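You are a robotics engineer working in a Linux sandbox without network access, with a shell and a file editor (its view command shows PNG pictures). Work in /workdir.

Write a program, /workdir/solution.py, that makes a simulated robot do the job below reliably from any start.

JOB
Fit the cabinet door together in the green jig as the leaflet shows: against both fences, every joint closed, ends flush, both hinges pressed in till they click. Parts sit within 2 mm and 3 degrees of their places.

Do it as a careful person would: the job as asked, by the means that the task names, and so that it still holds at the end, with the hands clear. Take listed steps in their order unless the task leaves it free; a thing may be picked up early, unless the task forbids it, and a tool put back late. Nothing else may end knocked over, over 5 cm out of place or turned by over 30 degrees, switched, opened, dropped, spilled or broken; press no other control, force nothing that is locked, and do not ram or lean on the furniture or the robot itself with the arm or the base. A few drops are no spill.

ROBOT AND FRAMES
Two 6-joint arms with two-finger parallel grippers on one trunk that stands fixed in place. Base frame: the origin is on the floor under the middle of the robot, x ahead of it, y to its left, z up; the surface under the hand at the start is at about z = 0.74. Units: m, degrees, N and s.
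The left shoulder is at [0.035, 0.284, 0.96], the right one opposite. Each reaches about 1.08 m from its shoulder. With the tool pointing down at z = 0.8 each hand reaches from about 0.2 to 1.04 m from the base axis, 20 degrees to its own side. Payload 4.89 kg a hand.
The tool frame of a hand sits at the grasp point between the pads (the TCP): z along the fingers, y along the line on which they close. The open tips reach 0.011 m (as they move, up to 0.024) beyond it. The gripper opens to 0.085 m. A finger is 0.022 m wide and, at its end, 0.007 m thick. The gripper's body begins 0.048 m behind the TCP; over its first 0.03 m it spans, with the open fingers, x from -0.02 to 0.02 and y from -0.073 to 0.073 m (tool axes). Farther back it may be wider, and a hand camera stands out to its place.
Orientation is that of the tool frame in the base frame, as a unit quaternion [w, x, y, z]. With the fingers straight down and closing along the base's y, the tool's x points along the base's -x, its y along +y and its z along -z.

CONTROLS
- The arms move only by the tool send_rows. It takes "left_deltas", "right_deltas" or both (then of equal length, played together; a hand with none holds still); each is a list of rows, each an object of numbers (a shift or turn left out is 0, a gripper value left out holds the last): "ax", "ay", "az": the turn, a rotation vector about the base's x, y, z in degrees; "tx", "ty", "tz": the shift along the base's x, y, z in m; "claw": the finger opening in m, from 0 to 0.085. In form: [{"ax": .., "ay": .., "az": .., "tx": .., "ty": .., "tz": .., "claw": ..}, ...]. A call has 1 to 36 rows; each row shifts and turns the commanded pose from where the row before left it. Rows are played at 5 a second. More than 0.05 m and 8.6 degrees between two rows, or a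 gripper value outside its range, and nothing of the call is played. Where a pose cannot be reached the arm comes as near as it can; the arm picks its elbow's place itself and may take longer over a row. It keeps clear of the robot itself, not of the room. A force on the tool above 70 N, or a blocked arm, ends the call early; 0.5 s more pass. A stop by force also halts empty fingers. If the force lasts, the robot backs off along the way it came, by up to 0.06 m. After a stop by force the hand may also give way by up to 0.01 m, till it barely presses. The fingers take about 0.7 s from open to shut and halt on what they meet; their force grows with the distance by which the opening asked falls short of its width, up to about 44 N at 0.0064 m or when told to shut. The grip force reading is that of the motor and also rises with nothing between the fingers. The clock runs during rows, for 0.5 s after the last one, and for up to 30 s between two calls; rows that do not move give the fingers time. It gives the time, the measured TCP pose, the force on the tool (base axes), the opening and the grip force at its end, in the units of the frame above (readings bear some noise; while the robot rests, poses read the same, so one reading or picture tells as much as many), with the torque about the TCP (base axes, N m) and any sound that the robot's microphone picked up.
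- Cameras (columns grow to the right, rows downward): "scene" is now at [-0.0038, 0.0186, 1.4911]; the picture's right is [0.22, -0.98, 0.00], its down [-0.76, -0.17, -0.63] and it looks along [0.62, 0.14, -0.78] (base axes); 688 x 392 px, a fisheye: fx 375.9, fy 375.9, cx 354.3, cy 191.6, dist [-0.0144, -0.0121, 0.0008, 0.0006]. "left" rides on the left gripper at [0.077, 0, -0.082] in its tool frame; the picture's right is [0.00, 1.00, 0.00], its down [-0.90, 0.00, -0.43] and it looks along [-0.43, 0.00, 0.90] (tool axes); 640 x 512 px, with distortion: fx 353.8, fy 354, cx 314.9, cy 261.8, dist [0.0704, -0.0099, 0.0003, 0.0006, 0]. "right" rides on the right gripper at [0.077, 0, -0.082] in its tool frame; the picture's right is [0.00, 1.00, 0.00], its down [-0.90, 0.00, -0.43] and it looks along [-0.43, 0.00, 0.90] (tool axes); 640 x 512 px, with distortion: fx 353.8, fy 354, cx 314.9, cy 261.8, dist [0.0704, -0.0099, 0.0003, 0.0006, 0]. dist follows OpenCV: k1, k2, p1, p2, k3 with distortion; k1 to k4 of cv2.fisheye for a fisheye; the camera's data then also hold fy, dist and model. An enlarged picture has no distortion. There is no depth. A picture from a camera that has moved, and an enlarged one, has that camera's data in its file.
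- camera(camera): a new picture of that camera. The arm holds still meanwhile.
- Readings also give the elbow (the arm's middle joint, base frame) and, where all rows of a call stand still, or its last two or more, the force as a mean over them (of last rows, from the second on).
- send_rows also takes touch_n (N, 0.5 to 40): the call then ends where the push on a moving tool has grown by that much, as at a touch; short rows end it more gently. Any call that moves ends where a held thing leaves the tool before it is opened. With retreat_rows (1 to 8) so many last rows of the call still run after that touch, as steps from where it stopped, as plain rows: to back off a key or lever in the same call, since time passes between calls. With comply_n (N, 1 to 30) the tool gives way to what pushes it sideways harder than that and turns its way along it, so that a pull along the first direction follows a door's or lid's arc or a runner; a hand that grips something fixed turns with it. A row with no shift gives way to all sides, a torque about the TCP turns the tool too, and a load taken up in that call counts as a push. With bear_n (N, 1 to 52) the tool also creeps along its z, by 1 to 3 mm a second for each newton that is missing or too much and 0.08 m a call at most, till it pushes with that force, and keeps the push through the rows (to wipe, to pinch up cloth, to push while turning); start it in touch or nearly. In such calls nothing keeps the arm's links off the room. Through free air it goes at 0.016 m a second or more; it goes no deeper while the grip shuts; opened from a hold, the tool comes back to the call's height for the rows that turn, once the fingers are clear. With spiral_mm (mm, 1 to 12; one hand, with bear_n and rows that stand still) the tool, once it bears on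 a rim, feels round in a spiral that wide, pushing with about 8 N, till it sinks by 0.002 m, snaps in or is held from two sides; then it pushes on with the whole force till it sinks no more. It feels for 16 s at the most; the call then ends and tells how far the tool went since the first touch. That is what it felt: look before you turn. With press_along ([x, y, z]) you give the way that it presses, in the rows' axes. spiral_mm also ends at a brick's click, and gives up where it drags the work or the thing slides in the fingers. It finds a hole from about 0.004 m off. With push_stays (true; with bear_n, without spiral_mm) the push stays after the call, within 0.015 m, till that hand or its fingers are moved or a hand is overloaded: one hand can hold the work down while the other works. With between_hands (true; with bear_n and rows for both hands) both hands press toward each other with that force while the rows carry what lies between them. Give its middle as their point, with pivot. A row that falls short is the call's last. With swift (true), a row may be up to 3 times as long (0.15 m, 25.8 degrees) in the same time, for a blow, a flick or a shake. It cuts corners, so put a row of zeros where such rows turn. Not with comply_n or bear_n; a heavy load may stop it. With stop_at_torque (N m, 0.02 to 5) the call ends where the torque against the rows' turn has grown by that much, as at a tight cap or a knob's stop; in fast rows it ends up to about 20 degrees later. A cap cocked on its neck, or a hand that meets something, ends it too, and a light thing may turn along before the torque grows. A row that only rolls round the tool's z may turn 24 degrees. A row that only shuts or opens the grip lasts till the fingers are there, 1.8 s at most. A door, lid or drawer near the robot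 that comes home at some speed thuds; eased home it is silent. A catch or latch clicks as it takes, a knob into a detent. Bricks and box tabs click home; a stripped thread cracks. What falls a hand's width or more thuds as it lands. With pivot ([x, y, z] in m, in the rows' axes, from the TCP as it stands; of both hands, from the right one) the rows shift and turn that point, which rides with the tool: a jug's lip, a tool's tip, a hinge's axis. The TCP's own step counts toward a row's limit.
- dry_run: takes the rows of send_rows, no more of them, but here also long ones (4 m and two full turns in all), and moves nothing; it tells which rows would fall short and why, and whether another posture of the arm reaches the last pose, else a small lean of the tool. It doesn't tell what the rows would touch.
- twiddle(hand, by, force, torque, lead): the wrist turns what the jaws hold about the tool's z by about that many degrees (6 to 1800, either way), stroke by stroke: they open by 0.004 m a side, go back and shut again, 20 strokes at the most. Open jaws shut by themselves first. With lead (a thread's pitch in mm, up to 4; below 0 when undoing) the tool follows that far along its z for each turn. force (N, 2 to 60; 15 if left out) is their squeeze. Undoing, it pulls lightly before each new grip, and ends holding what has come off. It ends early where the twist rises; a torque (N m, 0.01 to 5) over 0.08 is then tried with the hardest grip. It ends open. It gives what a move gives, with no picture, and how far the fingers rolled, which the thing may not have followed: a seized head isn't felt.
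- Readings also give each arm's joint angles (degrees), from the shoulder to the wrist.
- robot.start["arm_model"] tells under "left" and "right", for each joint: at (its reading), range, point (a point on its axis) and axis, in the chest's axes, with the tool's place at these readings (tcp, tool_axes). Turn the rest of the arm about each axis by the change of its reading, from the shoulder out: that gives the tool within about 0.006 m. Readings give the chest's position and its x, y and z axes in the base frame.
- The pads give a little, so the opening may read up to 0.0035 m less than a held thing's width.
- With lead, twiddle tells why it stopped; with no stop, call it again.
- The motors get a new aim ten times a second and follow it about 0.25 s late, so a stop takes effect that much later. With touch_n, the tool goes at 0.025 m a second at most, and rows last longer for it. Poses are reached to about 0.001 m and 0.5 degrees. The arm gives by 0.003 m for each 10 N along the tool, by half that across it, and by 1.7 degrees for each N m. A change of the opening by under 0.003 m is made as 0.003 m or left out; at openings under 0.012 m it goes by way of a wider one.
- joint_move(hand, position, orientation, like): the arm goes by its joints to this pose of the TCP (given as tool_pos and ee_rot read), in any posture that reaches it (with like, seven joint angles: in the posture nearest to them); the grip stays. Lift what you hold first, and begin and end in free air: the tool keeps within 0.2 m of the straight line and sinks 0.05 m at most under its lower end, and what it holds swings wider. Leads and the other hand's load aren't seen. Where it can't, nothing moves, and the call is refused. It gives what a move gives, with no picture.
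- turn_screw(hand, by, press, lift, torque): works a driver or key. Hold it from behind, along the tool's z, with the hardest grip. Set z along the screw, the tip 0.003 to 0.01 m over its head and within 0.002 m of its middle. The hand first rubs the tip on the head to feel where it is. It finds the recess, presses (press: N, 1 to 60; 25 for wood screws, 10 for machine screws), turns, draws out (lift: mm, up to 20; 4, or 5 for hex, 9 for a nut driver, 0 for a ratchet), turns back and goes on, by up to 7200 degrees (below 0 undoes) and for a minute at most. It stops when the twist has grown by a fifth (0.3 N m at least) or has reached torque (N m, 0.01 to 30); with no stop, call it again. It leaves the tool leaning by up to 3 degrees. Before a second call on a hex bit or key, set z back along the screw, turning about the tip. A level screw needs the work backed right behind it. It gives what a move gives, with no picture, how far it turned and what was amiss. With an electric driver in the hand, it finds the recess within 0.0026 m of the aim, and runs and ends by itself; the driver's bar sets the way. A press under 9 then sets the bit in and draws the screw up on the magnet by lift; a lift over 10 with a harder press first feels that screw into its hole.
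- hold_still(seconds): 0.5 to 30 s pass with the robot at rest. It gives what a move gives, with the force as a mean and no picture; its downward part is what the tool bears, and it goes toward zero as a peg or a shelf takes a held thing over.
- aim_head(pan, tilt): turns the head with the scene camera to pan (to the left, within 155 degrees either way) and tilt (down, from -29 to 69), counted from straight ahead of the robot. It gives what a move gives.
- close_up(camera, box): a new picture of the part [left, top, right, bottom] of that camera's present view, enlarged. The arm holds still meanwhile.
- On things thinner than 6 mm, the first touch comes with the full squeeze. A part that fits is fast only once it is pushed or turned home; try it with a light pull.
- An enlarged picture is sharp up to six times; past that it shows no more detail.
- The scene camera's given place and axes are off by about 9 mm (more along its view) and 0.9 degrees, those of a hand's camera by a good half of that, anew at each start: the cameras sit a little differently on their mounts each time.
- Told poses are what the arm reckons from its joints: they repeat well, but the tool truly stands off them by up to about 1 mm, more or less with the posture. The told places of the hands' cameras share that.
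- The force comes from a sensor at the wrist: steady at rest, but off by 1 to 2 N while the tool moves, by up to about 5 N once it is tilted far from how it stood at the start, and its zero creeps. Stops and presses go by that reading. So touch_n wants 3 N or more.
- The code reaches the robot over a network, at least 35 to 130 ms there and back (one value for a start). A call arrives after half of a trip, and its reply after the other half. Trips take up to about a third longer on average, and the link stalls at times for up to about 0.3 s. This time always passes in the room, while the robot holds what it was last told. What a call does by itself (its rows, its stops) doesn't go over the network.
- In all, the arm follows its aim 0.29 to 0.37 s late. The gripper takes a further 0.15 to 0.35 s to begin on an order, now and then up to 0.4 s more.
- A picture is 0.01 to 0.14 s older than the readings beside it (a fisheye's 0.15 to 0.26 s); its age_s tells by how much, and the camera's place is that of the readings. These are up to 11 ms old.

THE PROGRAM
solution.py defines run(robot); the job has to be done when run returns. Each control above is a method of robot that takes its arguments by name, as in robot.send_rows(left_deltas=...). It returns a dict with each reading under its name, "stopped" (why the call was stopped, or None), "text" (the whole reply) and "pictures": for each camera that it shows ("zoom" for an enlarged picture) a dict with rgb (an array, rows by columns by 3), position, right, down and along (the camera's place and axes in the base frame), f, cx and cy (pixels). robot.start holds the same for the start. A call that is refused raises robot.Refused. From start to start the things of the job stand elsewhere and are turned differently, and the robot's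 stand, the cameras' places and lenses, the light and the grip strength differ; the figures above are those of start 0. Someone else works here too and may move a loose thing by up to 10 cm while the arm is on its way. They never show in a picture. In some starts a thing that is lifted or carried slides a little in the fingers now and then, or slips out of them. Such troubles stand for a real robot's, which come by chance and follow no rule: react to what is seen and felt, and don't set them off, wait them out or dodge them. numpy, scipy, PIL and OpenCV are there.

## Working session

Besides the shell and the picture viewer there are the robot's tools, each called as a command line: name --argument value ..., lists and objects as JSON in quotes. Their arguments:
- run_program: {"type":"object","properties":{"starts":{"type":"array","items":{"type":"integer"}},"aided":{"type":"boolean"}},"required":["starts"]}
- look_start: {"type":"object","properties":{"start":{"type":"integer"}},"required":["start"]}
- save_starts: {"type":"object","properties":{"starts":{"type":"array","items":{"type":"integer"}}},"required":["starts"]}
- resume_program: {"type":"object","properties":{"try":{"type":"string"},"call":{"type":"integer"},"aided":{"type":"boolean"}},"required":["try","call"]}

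Start 0 reads:
clock: 0.0
left_tool_pos: [0.5248, 0.1978, 1.0218]
left_ee_rot: [0.0, 0.0, 1.0, 0.0]
left_contact_force: [0.0, 0.0, 0.0]
left_ft_torque: [0.0, 0.0, 0.0]
left_grip_width: 0.0852
left_gripper_force: 0.1
left_joint angles: [10.5, 3.3, 0.0, 104.6, 107.9, 90.0, 10.5]
left_elbow: [0.0828, 0.4091, 1.3839]
right_tool_pos: [0.5862, -0.1936, 1.0654]
right_ee_rot: [0.0, 0.0, 1.0, 0.0]
right_contact_force: [0.0, 0.0, 0.0]
right_ft_torque: [0.0, 0.0, 0.0]
right_grip_width: 0.0852
right_gripper_force: 0.0
right_joint angles: [9.8, 9.7, 0.0, 90.8, 100.5, 90.0, 9.8]
right_elbow: [0.129, -0.401, 1.3789]
chest position: [-0.0001, 0.0, 0.96]
chest axes: [[1.0, -0.0002, 0.0], [0.0002, 1.0, 0.0], [0.0, 0.0, 1.0]]
head pan, tilt: [12.8, 50.8]
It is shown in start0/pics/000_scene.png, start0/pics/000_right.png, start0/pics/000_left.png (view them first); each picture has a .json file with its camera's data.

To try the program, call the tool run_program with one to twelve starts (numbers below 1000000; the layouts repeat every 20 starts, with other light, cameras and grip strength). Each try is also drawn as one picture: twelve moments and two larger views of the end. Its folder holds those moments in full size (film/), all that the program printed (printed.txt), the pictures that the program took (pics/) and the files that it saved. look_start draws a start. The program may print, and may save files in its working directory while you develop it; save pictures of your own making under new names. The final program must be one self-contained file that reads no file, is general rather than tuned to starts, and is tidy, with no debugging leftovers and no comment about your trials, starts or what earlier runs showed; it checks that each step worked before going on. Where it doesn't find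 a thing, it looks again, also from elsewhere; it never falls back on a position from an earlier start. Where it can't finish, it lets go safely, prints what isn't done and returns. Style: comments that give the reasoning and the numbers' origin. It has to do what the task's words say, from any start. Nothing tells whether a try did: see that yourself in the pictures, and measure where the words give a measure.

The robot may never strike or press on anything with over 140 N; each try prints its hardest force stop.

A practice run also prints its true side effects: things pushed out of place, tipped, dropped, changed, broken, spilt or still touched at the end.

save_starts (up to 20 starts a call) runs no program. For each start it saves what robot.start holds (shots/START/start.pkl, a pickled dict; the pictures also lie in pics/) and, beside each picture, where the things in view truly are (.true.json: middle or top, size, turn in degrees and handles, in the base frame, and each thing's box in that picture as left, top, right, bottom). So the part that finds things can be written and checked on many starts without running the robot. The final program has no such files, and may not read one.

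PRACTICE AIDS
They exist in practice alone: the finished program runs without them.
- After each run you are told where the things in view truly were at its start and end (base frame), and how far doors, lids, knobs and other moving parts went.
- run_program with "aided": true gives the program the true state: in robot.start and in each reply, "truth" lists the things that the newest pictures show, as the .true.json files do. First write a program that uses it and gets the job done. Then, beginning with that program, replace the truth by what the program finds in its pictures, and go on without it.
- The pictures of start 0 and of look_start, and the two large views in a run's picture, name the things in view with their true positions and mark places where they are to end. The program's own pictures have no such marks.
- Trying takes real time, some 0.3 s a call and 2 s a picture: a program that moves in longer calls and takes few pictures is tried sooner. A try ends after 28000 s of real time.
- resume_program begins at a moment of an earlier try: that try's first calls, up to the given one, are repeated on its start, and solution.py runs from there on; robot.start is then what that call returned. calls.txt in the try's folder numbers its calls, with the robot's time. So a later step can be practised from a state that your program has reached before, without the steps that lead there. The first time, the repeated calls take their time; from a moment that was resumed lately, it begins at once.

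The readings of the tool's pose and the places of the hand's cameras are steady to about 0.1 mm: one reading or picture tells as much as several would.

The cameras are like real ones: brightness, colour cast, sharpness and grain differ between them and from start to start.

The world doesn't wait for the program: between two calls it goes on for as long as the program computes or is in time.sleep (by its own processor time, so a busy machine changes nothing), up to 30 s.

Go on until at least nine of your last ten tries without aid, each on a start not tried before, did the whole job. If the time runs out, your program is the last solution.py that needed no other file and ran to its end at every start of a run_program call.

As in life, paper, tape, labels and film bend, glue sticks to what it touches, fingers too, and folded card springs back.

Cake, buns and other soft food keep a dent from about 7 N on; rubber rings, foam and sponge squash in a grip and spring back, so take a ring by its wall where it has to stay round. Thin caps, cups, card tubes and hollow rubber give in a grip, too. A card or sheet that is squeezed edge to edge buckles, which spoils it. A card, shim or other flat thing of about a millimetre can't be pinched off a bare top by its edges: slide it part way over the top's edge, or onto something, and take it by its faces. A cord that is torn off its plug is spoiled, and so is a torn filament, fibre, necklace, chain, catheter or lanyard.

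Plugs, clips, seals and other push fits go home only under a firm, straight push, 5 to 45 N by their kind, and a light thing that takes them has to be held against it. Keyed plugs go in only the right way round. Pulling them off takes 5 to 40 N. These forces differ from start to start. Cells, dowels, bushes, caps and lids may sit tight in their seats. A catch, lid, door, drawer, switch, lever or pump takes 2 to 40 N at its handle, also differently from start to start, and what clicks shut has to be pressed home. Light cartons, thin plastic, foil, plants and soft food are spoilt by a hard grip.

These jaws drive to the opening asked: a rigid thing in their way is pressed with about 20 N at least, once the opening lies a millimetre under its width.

```bash
cd /workdir && ls -laR . | head -50 && cat start0/pics/*.json; nproc; free -g; python3 -V; pip list 2>/dev/null
```

```text
.:
total 16
drwxr-xr-x  4 agent agent 4096 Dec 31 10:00 .
drwxr-xr-x 22 root  root  4096 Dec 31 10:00 ..
drwxr-xr-x  2 agent agent 4096 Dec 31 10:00 pics
drwxr-xr-x  3 agent agent 4096 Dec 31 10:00 start0

./pics:
total 8
drwxr-xr-x 2 agent agent 4096 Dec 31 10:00 .
drwxr-xr-x 4 agent agent 4096 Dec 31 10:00 ..

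./start0:
total 12
drwxr-xr-x 3 agent agent 4096 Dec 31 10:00 .
drwxr-xr-x 4 agent agent 4096 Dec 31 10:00 ..
drwxr-xr-x 2 agent agent 4096 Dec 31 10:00 pics

./start0/pics:
total 1216
drwxr-xr-x 2 agent agent   4096 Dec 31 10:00 .
drwxr-xr-x 3 agent agent   4096 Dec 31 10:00 ..
-rw-r--r-- 1 agent agent    273 Jan  1  1970 000_left.json
-rw-r--r-- 1 agent agent 369166 Jan  1  1970 000_left.png
-rw-r--r-- 1 agent agent    273 Jan  1  1970 000_right.json
-rw-r--r-- 1 agent agent 484367 Jan  1  1970 000_right.png
-rw-r--r-- 1 agent agent    276 Jan  1  1970 000_scene.json
-rw-r--r-- 1 agent agent 361009 Jan  1  1970 000_scene.png
{"position": [0.4481, 0.1974, 1.1042], "right": [0.0001, 1.0, -0.002], "down": [0.9024, 0.0008, 0.4308], "along": [0.4308, -0.0018, -0.9024], "f": 353.8, "cx": 314.9, "cy": 261.8, "fy": 354.0, "dist": [0.0704, -0.0099, 0.0003, 0.0006, 0], "model": "radial", "age_s": 0.123}{"position": [0.5099, -0.1943, 1.1469], "right": [0.0005, 1.0, -0.002], "down": [0.9027, 0.0004, 0.4303], "along": [0.4303, -0.002, -0.9027], "f": 353.8, "cx": 314.9, "cy": 261.8, "fy": 354.0, "dist": [0.0704, -0.0099, 0.0003, 0.0006, 0], "model": "radial", "age_s": 0.135}{"position": [-0.0038, 0.0186, 1.4911], "right": [0.2206, -0.9754, 0.0], "down": [-0.7563, -0.1711, -0.6315], "along": [0.6159, 0.1393, -0.7754], "f": 375.9, "cx": 354.3, "cy": 191.6, "fy": 375.9, "dist": [-0.0144, -0.0121, 0.0008, 0.0006], "model": "fisheye", "age_s": 0.249}2
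               total        used        free      shared  buff/cache   available
Mem:               3           0           3           0           0           3
Swap:              0           0           0
Python 3.13.15
```

View /workdir/start0/pics/000_scene.png

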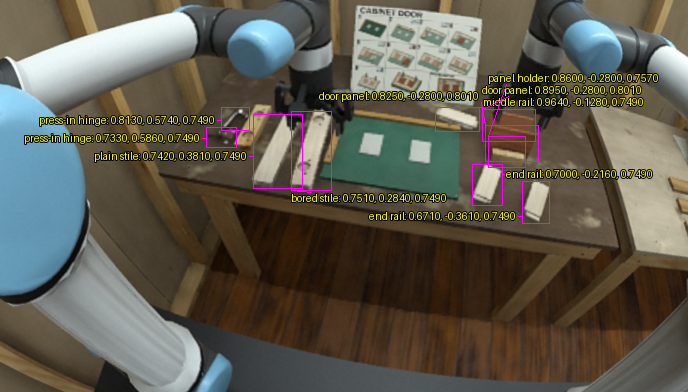

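View /workdir/start0/pics/000_right.png

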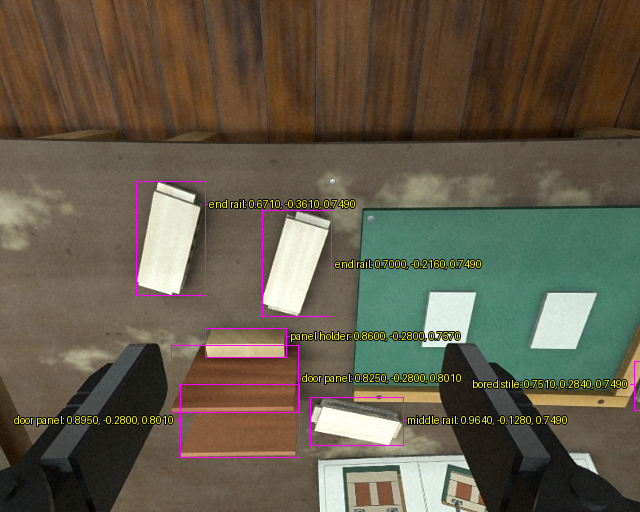

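View /workdir/start0/pics/000_left.png

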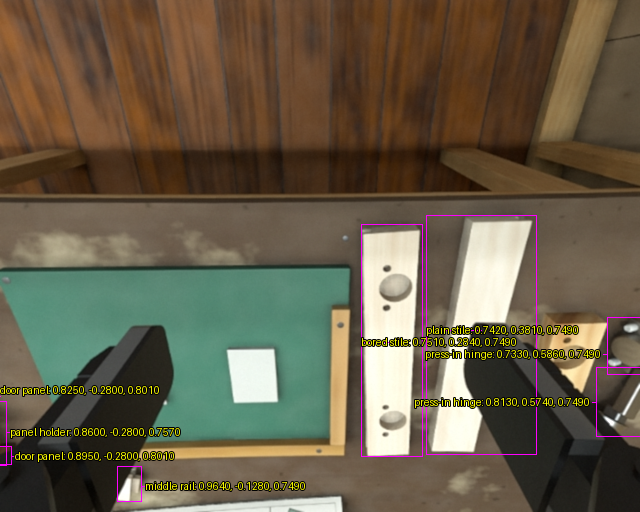

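save_starts --starts '[0,1,2,3,4,5,6,7,8,9,10,11,12,13,14,15,16,17,18,19]'

```text
shots/0: start.pkl, pics/000_scene.true.json, pics/000_right.true.json, pics/000_left.true.json
shots/1: start.pkl, pics/000_scene.true.json, pics/000_right.true.json, pics/000_left.true.json
shots/2: start.pkl, pics/000_scene.true.json, pics/000_right.true.json, pics/000_left.true.json
shots/3: start.pkl, pics/000_scene.true.json, pics/000_right.true.json, pics/000_left.true.json
shots/4: start.pkl, pics/000_scene.true.json, pics/000_right.true.json, pics/000_left.true.json
shots/5: start.pkl, pics/000_scene.true.json, pics/000_right.true.json, pics/000_left.true.json
shots/6: start.pkl, pics/000_scene.true.json, pics/000_right.true.json, pics/000_left.true.json
shots/7: start.pkl, pics/000_scene.true.json, pics/000_right.true.json, pics/000_left.true.json
shots/8: start.pkl, pics/000_scene.true.json, pics/000_right.true.json, pics/000_left.true.json
shots/9: start.pkl, pics/000_scene.true.json, pics/000_right.true.json, pics/000_left.true.json
shots/10: start.pkl, pics/000_scene.true.json, pics/000_right.true.json, pics/000_left.true.json
shots/11: start.pkl, pics/000_scene.true.json, pics/000_right.true.json, pics/000_left.true.json
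shots/12: start.pkl, pics/000_scene.true.json, pics/000_right.true.json, pics/000_left.true.json
shots/13: start.pkl, pics/000_scene.true.json, pics/000_right.true.json, pics/000_left.true.json
shots/14: start.pkl, pics/000_scene.true.json, pics/000_right.true.json, pics/000_left.true.json
shots/15: start.pkl, pics/000_scene.true.json, pics/000_right.true.json, pics/000_left.true.json
shots/16: start.pkl, pics/000_scene.true.json, pics/000_right.true.json, pics/000_left.true.json
shots/17: start.pkl, pics/000_scene.true.json, pics/000_right.true.json, pics/000_left.true.json
shots/18: start.pkl, pics/000_scene.true.json, pics/000_right.true.json, pics/000_left.true.json
shots/19: start.pkl, pics/000_scene.true.json, pics/000_right.true.json, pics/000_left.true.json
```

```bash
cd /workdir && cat > solution.py <<'E'
import numpy as np, pickle
from PIL import Image
def run(robot):
    s=robot.start
    print({k:(v if k not in('pictures',) else list(v)) for k,v in s.items()})
    def z(cam,box,n):
        r=robot.close_up(camera=cam,box=box)
        p=r['pictures']['zoom']
        print(n,{k:v for k,v in p.items() if k!='rgb'},p['rgb'].shape)
        Image.fromarray(p['rgb']).save(n+'.png')
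    z('scene',[340,0,490,100],'leaf')
    z('scene',[345,0,425,55],'leafa')
    z('scene',[410,10,490,65],'leafb')
    z('scene',[345,45,425,100],'leafc')
    z('scene',[410,45,490,100],'leafd')
    z('scene',[200,90,340,200],'l')
    z('scene',[420,95,560,230],'r')
    print(robot.camera(camera='left')['text'])
E
```

```text
(no output)
```

run_program --starts '[0]' --aided true

```text
start 0: the program ran to its end; ended at 3 s after 8 calls; force stops 0; side effects: none; picture: runs/002_start0/film.png
truly, at the start (base frame, m): bored stile middle [0.751, 0.284, 0.749], turned 4.0 degrees; plain stile middle [0.742, 0.381, 0.749], turned 0.0 degrees; end rail middle [0.7, -0.216, 0.749], turned -108.0 degrees; middle rail middle [0.964, -0.128, 0.749], turned 166.0 degrees; end rail middle [0.671, -0.361, 0.749], turned 69.0 degrees; door panel middle [0.825, -0.28, 0.801], turned 0.0 degrees; door panel middle [0.895, -0.28, 0.801], turned 0.0 degrees; press-in hinge middle [0.733, 0.586, 0.749], turned 179.0 degrees; press-in hinge middle [0.813, 0.574, 0.749], turned -118.0 degrees; panel holder middle [0.86, -0.28, 0.757], turned -90.0 degrees
truly, at the end (base frame, m): bored stile middle [0.751, 0.284, 0.749], turned 4.0 degrees; plain stile middle [0.742, 0.381, 0.749], turned 0.0 degrees; end rail middle [0.7, -0.216, 0.749], turned -108.0 degrees; middle rail middle [0.964, -0.128, 0.749], turned 166.0 degrees; end rail middle [0.671, -0.361, 0.749], turned 69.0 degrees; door panel middle [0.825, -0.28, 0.801], turned 0.0 degrees; door panel middle [0.895, -0.28, 0.801], turned 0.0 degrees; press-in hinge middle [0.733, 0.586, 0.749], turned 179.0 degrees; press-in hinge middle [0.813, 0.574, 0.749], turned -118.0 degrees; panel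 holder middle [0.86, -0.28, 0.757], turned -90.0 degrees
 90.76, 100.46, 90.02, 9.78], 'range': [[-170.0, 170.0], [-95.0, 112.0], [0.0, 0.0], [2.0, 164.0], [-66.0, 273.0], [-170.0, 170.0], [-175.0, 175.0]], 'point': [[0.06, -0.42, 0.0], [0.0366, -0.284, 0.0], [0.0366, -0.284, 0.0], [0.1295, -0.4009, 0.4189], [0.5094, -0.3356, 0.3476], [0.4879, -0.2104, 0.3476], [0.5864, -0.1935, 0.2475]], 'axis': [[0.0, 0.0, 1.0], [-0.1696, 0.9855, 0.0], [0.0, 0.0, 0.0], [-0.1696, 0.9855, 0.0], [0.1696, -0.9855, 0.0], [-0.9855, -0.1696, 0.0005], [-0.0004, -0.0004, -1.0]], 'slides': [False, False, False, False, False, False, False], 'tcp': [0.5863, -0.1935, 0.1055], 'tool_axes': [[-1.0, 0.0003, 0.0004], [0.0003, 1.0, -0.0004], [-0.0004, -0.0004, -1.0]]}}}
leaf {'position': array([-0.0038,  0.0186,  1.4911]), 'right': array([ 0.2208, -0.9753,  0.    ]), 'down': array([-0.7563, -0.1712, -0.6315]), 'along': array([ 0.6159,  0.1394, -0.7754]), 'f': 1486.4, 'cx': 62.3, 'cy': 970.4, 'age_s': 0.229} (688, 688, 3)
leafa {'position': array([-0.0038,  0.0186,  1.4911]), 'right': array([ 0.2208, -0.9753,  0.    ]), 'down': array([-0.7563, -0.1712, -0.6315]), 'along': array([ 0.6159,  0.1394, -0.7754]), 'f': 2566.5, 'cx': 108.8, 'cy': 1564.5, 'age_s': 0.224} (688, 688, 3)
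leafb {'position': array([-0.0038,  0.0186,  1.4911]), 'right': array([ 0.2208, -0.9753,  0.    ]), 'down': array([-0.7563, -0.1712, -0.6315]), 'along': array([ 0.6159,  0.1394, -0.7754]), 'f': 2566.5, 'cx': -389.4, 'cy': 1512.3, 'age_s': 0.238} (688, 688, 3)
leafc {'position': array([-0.0038,  0.0186,  1.4911]), 'right': array([ 0.2208, -0.9753,  0.    ]), 'down': array([-0.7563, -0.1712, -0.6315]), 'along': array([ 0.6159,  0.1394, -0.7754]), 'f': 2566.5, 'cx': 119.1, 'cy': 1199.3, 'age_s': 0.232} (688, 688, 3)
leafd {'position': array([-0.0038,  0.0186,  1.4911]), 'right': array([ 0.2208, -0.9753,  0.    ]), 'down': array([-0.7563, -0.1712, -0.6315]), 'along': array([ 0.6159,  0.1394, -0.7754]), 'f': 2566.5, 'cx': -367.1, 'cy': 1222.2, 'age_s': 0.246} (688, 688, 3)
l {'position': array([-0.0038,  0.0186,  1.4911]), 'right': array([ 0.2208, -0.9753,  0.    ]), 'down': array([-0.7563, -0.1712, -0.6315]), 'along': array([ 0.6159,  0.1394, -0.7754]), 'f': 1672.1, 'cx': 751.4, 'cy': 571.3, 'age_s': 0.231} (688, 688, 3)
r {'position': array([-0.0038,  0.0186,  1.4911]), 'right': array([ 0.2208, -0.9753,  0.    ]), 'down': array([-0.7563, -0.1712, -0.6315]), 'along': array([ 0.6159,  0.1394, -0.7754]), 'f': 1515.7, 'cx': -268.3, 'cy': 481.3, 'age_s': 0.222} (688, 688, 3)
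taken
```

```bash
cd /workdir && ls -R runs/002_start0 shots/0; cat runs/002_start0/printed.txt | head -c 9000; cat runs/002_start0/calls.txt; cat shots/0/pics/000_scene.true.json
```

```text
runs/002_start0:
calls.txt
film
film.png
l.png
leaf.png
leafa.png
leafb.png
leafc.png
leafd.png
pics
printed.txt
r.png
solution.py

runs/002_start0/film:
00_0s.png
01_0s.png
02_0s.png
03_0s.png
04_0s.png
05_0s.png
06_3s.png
07_3s.png
08_3s.png
09_3s.png
10_3s.png
11_3s.png

runs/002_start0/pics:
000_left.json
000_left.png
000_right.json
000_right.png
000_scene.json
000_scene.png
001_zoom.json
001_zoom.png
002_zoom.json
002_zoom.png
003_zoom.json
003_zoom.png
004_zoom.json
004_zoom.png
005_zoom.json
005_zoom.png
006_zoom.json
006_zoom.png
007_zoom.json
007_zoom.png
008_left.json
008_left.png

shots/0:
pics
start.pkl

shots/0/pics:
000_left.json
000_left.png
000_left.true.json
000_right.json
000_right.png
000_right.true.json
000_scene.json
000_scene.png
000_scene.true.json
{'stopped': None, 'text': 'clock: 0.0\nleft_tool_pos: [0.5248, 0.1978, 1.0218]\nleft_ee_rot: [0.0, 0.0, 1.0, 0.0]\nleft_contact_force: [0.0, 0.0, 0.0]\nleft_ft_torque: [0.0, 0.0, 0.0]\nleft_grip_width: 0.0852\nleft_gripper_force: 0.1\nleft_joint angles: [10.5, 3.3, 0.0, 104.6, 107.9, 90.0, 10.5]\nleft_elbow: [0.0828, 0.4091, 1.3839]\nright_tool_pos: [0.5862, -0.1936, 1.0654]\nright_ee_rot: [0.0, 0.0, 1.0, 0.0]\nright_contact_force: [0.0, 0.0, 0.0]\nright_ft_torque: [0.0, 0.0, 0.0]\nright_grip_width: 0.0852\nright_gripper_force: 0.0\nright_joint angles: [9.8, 9.7, 0.0, 90.8, 100.5, 90.0, 9.8]\nright_elbow: [0.129, -0.401, 1.3789]\nchest position: [-0.0001, 0.0, 0.96]\nchest axes: [[1.0, -0.0002, 0.0], [0.0002, 1.0, 0.0], [0.0, 0.0, 1.0]]\nhead pan, tilt: [12.8, 50.8]', 'clock': 0.0, 'left_tool_pos': [0.5248, 0.1978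, 1.0218], 'left_ee_rot': [0.0, 0.0, 1.0, 0.0], 'left_contact_force': [0.0, 0.0, 0.0], 'left_ft_torque': [0.0, 0.0, 0.0], 'left_grip_width': 0.0852, 'left_gripper_force': 0.1, 'left_joint angles': [10.5, 3.3, 0.0, 104.6, 107.9, 90.0, 10.5], 'left_elbow': [0.0828, 0.4091, 1.3839], 'right_tool_pos': [0.5862, -0.1936, 1.0654], 'right_ee_rot': [0.0, 0.0, 1.0, 0.0], 'right_contact_force': [0.0, 0.0, 0.0], 'right_ft_torque': [0.0, 0.0, 0.0], 'right_grip_width': 0.0852, 'right_gripper_force': 0.0, 'right_joint angles': [9.8, 9.7, 0.0, 90.8, 100.5, 90.0, 9.8], 'right_elbow': [0.129, -0.401, 1.3789], 'chest position': [-0.0001, 0.0, 0.96], 'chest axes': [[1.0, -0.0002, 0.0], [0.0002, 1.0, 0.0], [0.0, 0.0, 1.0]], 'head pan, tilt': [12.8, 50.8], 'truth': [{'name': 'bored stile', 'centre': [0.751, 0.284, 0.749], 'size': [0.33, 0.056, 0.019], 'yaw': 4.0, 'tilt': 0, 'foot_top_z': [0.74, 0.759]}, {'name': 'plain stile', 'centre': [0.742, 0.381, 0.749], 'size': [0.33, 0.056, 0.019], 'yaw': 0.0, 'tilt': 0, 'foot_top_z': [0.74, 0.759]}, {'name': 'end rail', 'centre': [0.7, -0.216, 0.749], 'size': [0.05, 0.136, 0.019], 'yaw': -108.0, 'tilt': 0, 'foot_top_z': [0.74, 0.759]}, {'name': 'middle rail', 'centre': [0.964, -0.128, 0.749], 'size': [0.05, 0.136, 0.019], 'yaw': 166.0, 'tilt': 0, 'foot_top_z': [0.74, 0.759]}, {'name': 'end rail', 'centre': [0.671, -0.361, 0.749], 'size': [0.05, 0.136, 0.019], 'yaw': 69.0, 'tilt': 0, 'foot_top_z': [0.74, 0.759]}, {'name': 'door panel', 'centre': [0.825, -0.28, 0.801], 'size': [0.106, 0.134, 0.006], 'yaw': 0.0, 'tilt': 90, 'foot_top_z': [0.748, 0.854]}, {'name': 'door panel', 'centre': [0.895, -0.28, 0.801], 'size': [0.106, 0.134, 0.006], 'yaw': 0.0, 'tilt': 90, 'foot_top_z': [0.748, 0.854]}, {'name': 'press-in hinge', 'centre': [0.733, 0.586, 0.749], 'size':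 [0.064, 0.04, 0.083], 'yaw': 179.0, 'tilt': 110, 'foot_top_z': [0.717, 0.782]}, {'name': 'press-in hinge', 'centre': [0.813, 0.574, 0.749], 'size': [0.064, 0.04, 0.083], 'yaw': -118.0, 'tilt': 110, 'foot_top_z': [0.717, 0.782]}, {'name': 'panel holder', 'centre': [0.86, -0.28, 0.757], 'size': [0.1, 0.12, 0.034], 'yaw': -90.0, 'tilt': 0, 'foot_top_z': [0.74, 0.774]}], 'pictures': ['scene', 'right', 'left'], 'arm_model': {'left': {'at': [10.48, 3.28, 0.0, 104.64, 107.93, 90.0, 10.48], 'range': [[-170.0, 170.0], [-95.0, 112.0], [0.0, 0.0], [2.0, 164.0], [-66.0, 273.0], [-170.0, 170.0], [-175.0, 175.0]], 'point': [[0.06, 0.42, 0.0], [0.0349, 0.2843, 0.0], [0.0349, 0.2843, 0.0], [0.0827, 0.4087, 0.4243], [0.4494, 0.3408, 0.3037], [0.4263, 0.2159, 0.3037], [0.5247, 0.1977, 0.2037]], 'axis': [[0.0, 0.0, -1.0], [0.1819, 0.9833, 0.0], [0.0, 0.0, 0.0], [0.1819, 0.9833, 0.0], [-0.1819, -0.9833, 0.0], [0.9833, -0.1819, 0.0001], [-0.0001, 0.0, 1.0]], 'slides': [False, False, False, False, False, False, False], 'tcp': [0.5247, 0.1977, 0.0617], 'tool_axes': [[-1.0, 0.0001, -0.0001], [0.0001, 1.0, 0.0], [0.0001, 0.0, -1.0]]}, 'right': {'at': [9.77, 9.72, 0.0, 90.76, 100.46, 90.02, 9.78], 'range': [[-170.0, 170.0], [-95.0, 112.0], [0.0, 0.0], [2.0, 164.0], [-66.0, 273.0], [-170.0, 170.0], [-175.0, 175.0]], 'point': [[0.06, -0.42, 0.0], [0.0366, -0.284, 0.0], [0.0366, -0.284, 0.0], [0.1295, -0.4009, 0.4189], [0.5094, -0.3356, 0.3476], [0.4879, -0.2104, 0.3476], [0.5864, -0.1935, 0.2475]], 'axis': [[0.0, 0.0, 1.0], [-0.1696, 0.9855, 0.0], [0.0, 0.0, 0.0], [-0.1696, 0.9855, 0.0], [0.1696, -0.9855, 0.0], [-0.9855, -0.1696, 0.0005], [-0.0004, -0.0004, -1.0]], 'slides': [False, False, False, False, False, False, False], 'tcp': [0.5863, -0.1935, 0.1055], 'tool_axes': [[-1.0, 0.0003, 0.0004], [0.0003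, 1.0, -0.0004], [-0.0004, -0.0004, -1.0]]}}}
leaf {'position': array([-0.0038,  0.0186,  1.4911]), 'right': array([ 0.2208, -0.9753,  0.    ]), 'down': array([-0.7563, -0.1712, -0.6315]), 'along': array([ 0.6159,  0.1394, -0.7754]), 'f': 1486.4, 'cx': 62.3, 'cy': 970.4, 'age_s': 0.229} (688, 688, 3)
leafa {'position': array([-0.0038,  0.0186,  1.4911]), 'right': array([ 0.2208, -0.9753,  0.    ]), 'down': array([-0.7563, -0.1712, -0.6315]), 'along': array([ 0.6159,  0.1394, -0.7754]), 'f': 2566.5, 'cx': 108.8, 'cy': 1564.5, 'age_s': 0.224} (688, 688, 3)
leafb {'position': array([-0.0038,  0.0186,  1.4911]), 'right': array([ 0.2208, -0.9753,  0.    ]), 'down': array([-0.7563, -0.1712, -0.6315]), 'along': array([ 0.6159,  0.1394, -0.7754]), 'f': 2566.5, 'cx': -389.4, 'cy': 1512.3, 'age_s': 0.238} (688, 688, 3)
leafc {'position': array([-0.0038,  0.0186,  1.4911]), 'right': array([ 0.2208, -0.9753,  0.    ]), 'down': array([-0.7563, -0.1712, -0.6315]), 'along': array([ 0.6159,  0.1394, -0.7754]), 'f': 2566.5, 'cx': 119.1, 'cy': 1199.3, 'age_s': 0.232} (688, 688, 3)
leafd {'position': array([-0.0038,  0.0186,  1.4911]), 'right': array([ 0.2208, -0.9753,  0.    ]), 'down': array([-0.7563, -0.1712, -0.6315]), 'along': array([ 0.6159,  0.1394, -0.7754]), 'f': 2566.5, 'cx': -367.1, 'cy': 1222.2, 'age_s': 0.246} (688, 688, 3)
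l {'position': array([-0.0038,  0.0186,  1.4911]), 'right': array([ 0.2208, -0.9753,  0.    ]), 'down': array([-0.7563, -0.1712, -0.6315]), 'along': array([ 0.6159,  0.1394, -0.7754]), 'f': 1672.1, 'cx': 751.4, 'cy': 571.3, 'age_s': 0.231} (688, 688, 3)
r {'position': array([-0.0038,  0.0186,  1.4911]), 'right': array([ 0.2208, -0.9753,  0.    ]), 'down': array([-0.7563, -0.1712, -0.6315]), 'along': array([ 0.6159,  0.1394, -0.7754]), 'f': 1515.7, 'cx': -268.3, 'cy': 481.3, 'age_s': 0.222} (688, 688, 3)
taken
1 0.1 s close_up
2 0.4 s close_up
3 0.8 s close_up
4 1.2 s close_up
5 1.6 s close_up
6 1.9 s close_up
7 2.3 s close_up
8 2.7 s camera
{"time_s": 0.0, "things": [{"name": "bored stile", "centre": [0.751, 0.284, 0.749], "size": [0.33, 0.056, 0.019], "yaw": 4.0, "tilt": 0, "foot_top_z": [0.74, 0.759], "box": [291, 111, 331, 190]}, {"name": "plain stile", "centre": [0.742, 0.381, 0.749], "size": [0.33, 0.056, 0.019], "yaw": 0.0, "tilt": 0, "foot_top_z": [0.74, 0.759], "box": [253, 114, 302, 188]}, {"name": "end rail", "centre": [0.7, -0.216, 0.749], "size": [0.05, 0.136, 0.019], "yaw": -108.0, "tilt": 0, "foot_top_z": [0.74, 0.759], "box": [472, 164, 502, 205]}, {"name": "middle rail", "centre": [0.964, -0.128, 0.749], "size": [0.05, 0.136, 0.019], "yaw": 166.0, "tilt": 0, "foot_top_z": [0.74, 0.759], "box": [435, 107, 479, 131]}, {"name": "end rail", "centre": [0.671, -0.361, 0.749], "size": [0.05, 0.136, 0.019], "yaw": 69.0, "tilt": 0, "foot_top_z": [0.74, 0.759], "box": [522, 181, 549, 223]}, {"name": "door panel", "centre": [0.825, -0.28, 0.801], "size": [0.106, 0.134, 0.006], "yaw": 0.0, "tilt": 90, "foot_top_z": [0.748, 0.854], "box": [485, 125, 538, 161]}, {"name": "door panel", "centre": [0.895, -0.28, 0.801], "size": [0.106, 0.134, 0.006], "yaw": 0.0, "tilt": 90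, "foot_top_z": [0.748, 0.854], "box": [482, 109, 535, 141]}, {"name": "press-in hinge", "centre": [0.733, 0.586, 0.749], "size": [0.064, 0.04, 0.083], "yaw": 179.0, "tilt": 110, "foot_top_z": [0.717, 0.782], "box": [206, 127, 236, 147]}, {"name": "press-in hinge", "centre": [0.813, 0.574, 0.749], "size": [0.064, 0.04, 0.083], "yaw": -118.0, "tilt": 110, "foot_top_z": [0.717, 0.782], "box": [221, 107, 249, 130]}, {"name": "panel holder", "centre": [0.86, -0.28, 0.757], "size": [0.1, 0.12, 0.034], "yaw": -90.0, "tilt": 0, "foot_top_z": [0.74, 0.774], "box": [488, 136, 525, 167]}]}
```

View /workdir/runs/002_start0/leaf.png

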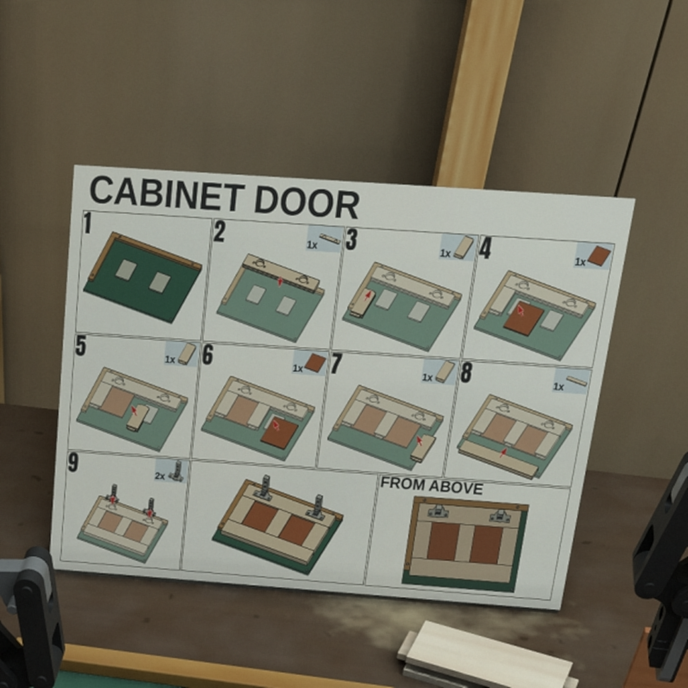

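View /workdir/runs/002_start0/film.png

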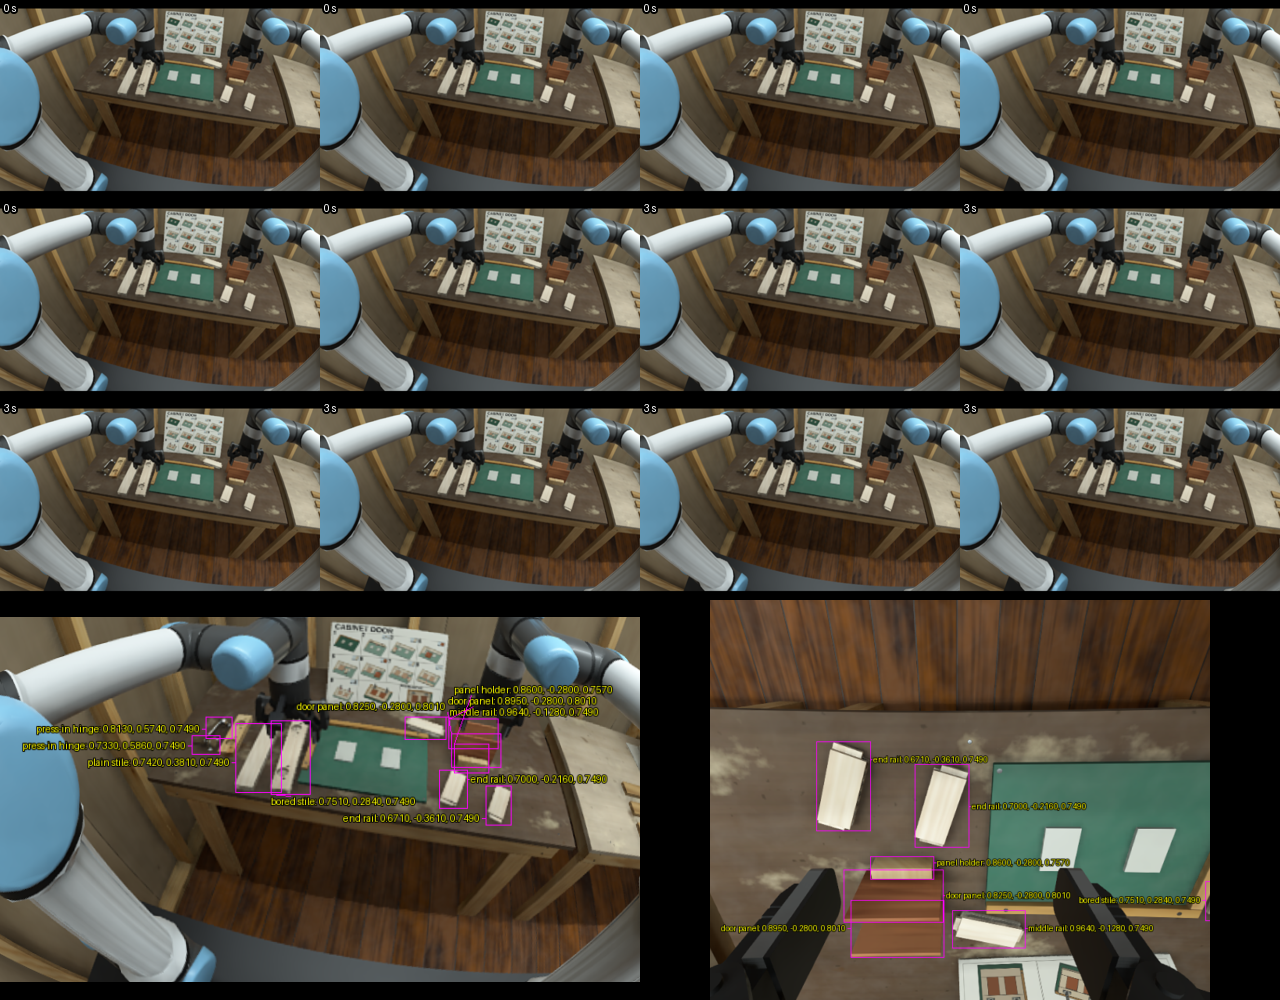

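```bash
cd /workdir/runs/002_start0 && python3 -c "
from PIL import Image
W=Image.new('RGB',(1376,1376))
for i,n in enumerate('abcd'): W.paste(Image.open(f'leaf{n}.png'),((i%2)*688,(i//2)*688))
W.save('/tmp/a.png')
W=Image.new('RGB',(1376,688))
for i,n in enumerate('lr'): W.paste(Image.open(f'{n}.png'),((i%2)*688,(i//2)*688))
W.save('/tmp/b.png')
"; cd /workdir; python3 -c "
import json
for s in range(20):
    seen={}
    L=[]
    for c in ('scene','left','right'):
        for t in json.load(open(f'shots/{s}/pics/000_{c}.true.json'))['things']:
            k=(t['name'],tuple(t['centre']))
            if k not in seen: seen[k]=1;L.append(t)
    print('--',s)
    for t in sorted(L,key=lambda t:t['name']): print(t['name'][:14],*t['centre'],'|',*t['size'],'|',t['yaw'],t['tilt'])
" > /tmp/truth.txt; head -60 /tmp/truth.txt
```

```text
-- 0
bored stile 0.751 0.284 0.749 | 0.33 0.056 0.019 | 4.0 0
door panel 0.825 -0.28 0.801 | 0.106 0.134 0.006 | 0.0 90
door panel 0.895 -0.28 0.801 | 0.106 0.134 0.006 | 0.0 90
end rail 0.7 -0.216 0.749 | 0.05 0.136 0.019 | -108.0 0
end rail 0.671 -0.361 0.749 | 0.05 0.136 0.019 | 69.0 0
middle rail 0.964 -0.128 0.749 | 0.05 0.136 0.019 | 166.0 0
panel holder 0.86 -0.28 0.757 | 0.1 0.12 0.034 | -90.0 0
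plain stile 0.742 0.381 0.749 | 0.33 0.056 0.019 | 0.0 0
press-in hinge 0.733 0.586 0.749 | 0.064 0.04 0.083 | 179.0 110
press-in hinge 0.813 0.574 0.749 | 0.064 0.04 0.083 | -118.0 110
-- 1
bored stile 0.723 0.341 0.749 | 0.33 0.056 0.019 | 0.0 0
door panel 0.809 -0.261 0.801 | 0.106 0.134 0.006 | 0.0 90
door panel 0.866 -0.221 0.801 | 0.106 0.134 0.006 | 0.0 90
end rail 0.667 -0.258 0.749 | 0.05 0.136 0.019 | -85.0 0
end rail 0.63 -0.348 0.749 | 0.05 0.136 0.019 | 98.0 0
hinge holder 0.725 0.526 0.751 | 0.19 0.052 0.022 | 2.0 0
middle rail 0.639 -0.156 0.749 | 0.05 0.136 0.019 | -77.0 0
panel holder 0.837 -0.241 0.757 | 0.1 0.12 0.034 | -55.0 0
plain stile 0.742 0.44 0.749 | 0.33 0.056 0.019 | 3.0 0
press-in hinge 0.609 0.588 0.749 | 0.064 0.04 0.083 | 150.0 110
press-in hinge 0.786 0.638 0.749 | 0.064 0.04 0.083 | 143.0 110
-- 2
bored stile 0.743 0.386 0.749 | 0.33 0.056 0.019 | 1.0 0
door panel 0.818 -0.207 0.801 | 0.106 0.134 0.006 | 0.0 90
door panel 0.877 -0.169 0.801 | 0.106 0.134 0.006 | 0.0 90
end rail 0.671 -0.201 0.749 | 0.05 0.136 0.019 | -87.0 0
end rail 0.707 -0.382 0.749 | 0.05 0.136 0.019 | -98.0 0
middle rail 0.668 -0.105 0.749 | 0.05 0.136 0.019 | 99.0 0
panel holder 0.847 -0.188 0.757 | 0.1 0.12 0.034 | -56.0 0
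plain stile 0.773 0.497 0.749 | 0.33 0.056 0.019 | -2.0 0
press-in hinge 0.724 0.66 0.749 | 0.064 0.04 0.083 | -89.0 110
press-in hinge 0.891 0.642 0.759 | 0.064 0.04 0.083 | -73.0 92
-- 3
bored stile 0.819 0.256 0.749 | 0.33 0.056 0.019 | -177.0 0
door panel 0.738 -0.306 0.801 | 0.106 0.134 0.006 | -90.0 90
door panel 0.801 -0.336 0.801 | 0.106 0.134 0.006 | -90.0 90
end rail 0.505 -0.515 0.749 | 0.05 0.136 0.019 | 76.0 0
end rail 0.59 -0.363 0.749 | 0.05 0.136 0.019 | 160.0 0
hinge holder 0.62 0.43 0.751 | 0.19 0.052 0.022 | 0.0 0
middle rail 0.509 -0.24 0.749 | 0.05 0.136 0.019 | -98.0 0
panel holder 0.769 -0.321 0.757 | 0.1 0.12 0.034 | -115.0 0
plain stile 0.64 0.349 0.749 | 0.33 0.056 0.019 | -1.0 0
press-in hinge 0.575 0.514 0.749 | 0.064 0.04 0.083 | -25.0 110
press-in hinge 0.687 0.533 0.749 | 0.064 0.04 0.083 | -155.0 110
-- 4
bored stile 0.645 0.389 0.749 | 0.33 0.056 0.019 | -4.0 0
door panel 0.674 -0.139 0.801 | 0.106 0.134 0.006 | 0.0 90
door panel 0.744 -0.146 0.801 | 0.106 0.134 0.006 | 0.0 90
end rail 0.556 -0.141 0.749 | 0.05 0.136 0.019 | -128.0 0
end rail 0.632 -0.353 0.749 | 0.05 0.136 0.019 | -133.0 0
hinge holder 0.559 0.62 0.751 | 0.19 0.052 0.022 | 11.0 0
middle rail 0.514 -0.346 0.749 | 0.05 0.136 0.019 | -1.0 0
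panel holder 0.709 -0.142 0.757 | 0.1 0.12 0.034 | -95.0 0
plain stile 0.67 0.5 0.749 | 0.33 0.056 0.019 | 1.0 0
press-in hinge 0.501 0.637 0.759 | 0.064 0.04 0.083 | -33.0 92
press-in hinge 0.677 0.643 0.749 | 0.064 0.04 0.083 | -5.0 110
-- 5
bored stile 0.73 0.292 0.749 | 0.33 0.056 0.019 | -2.0 0
```

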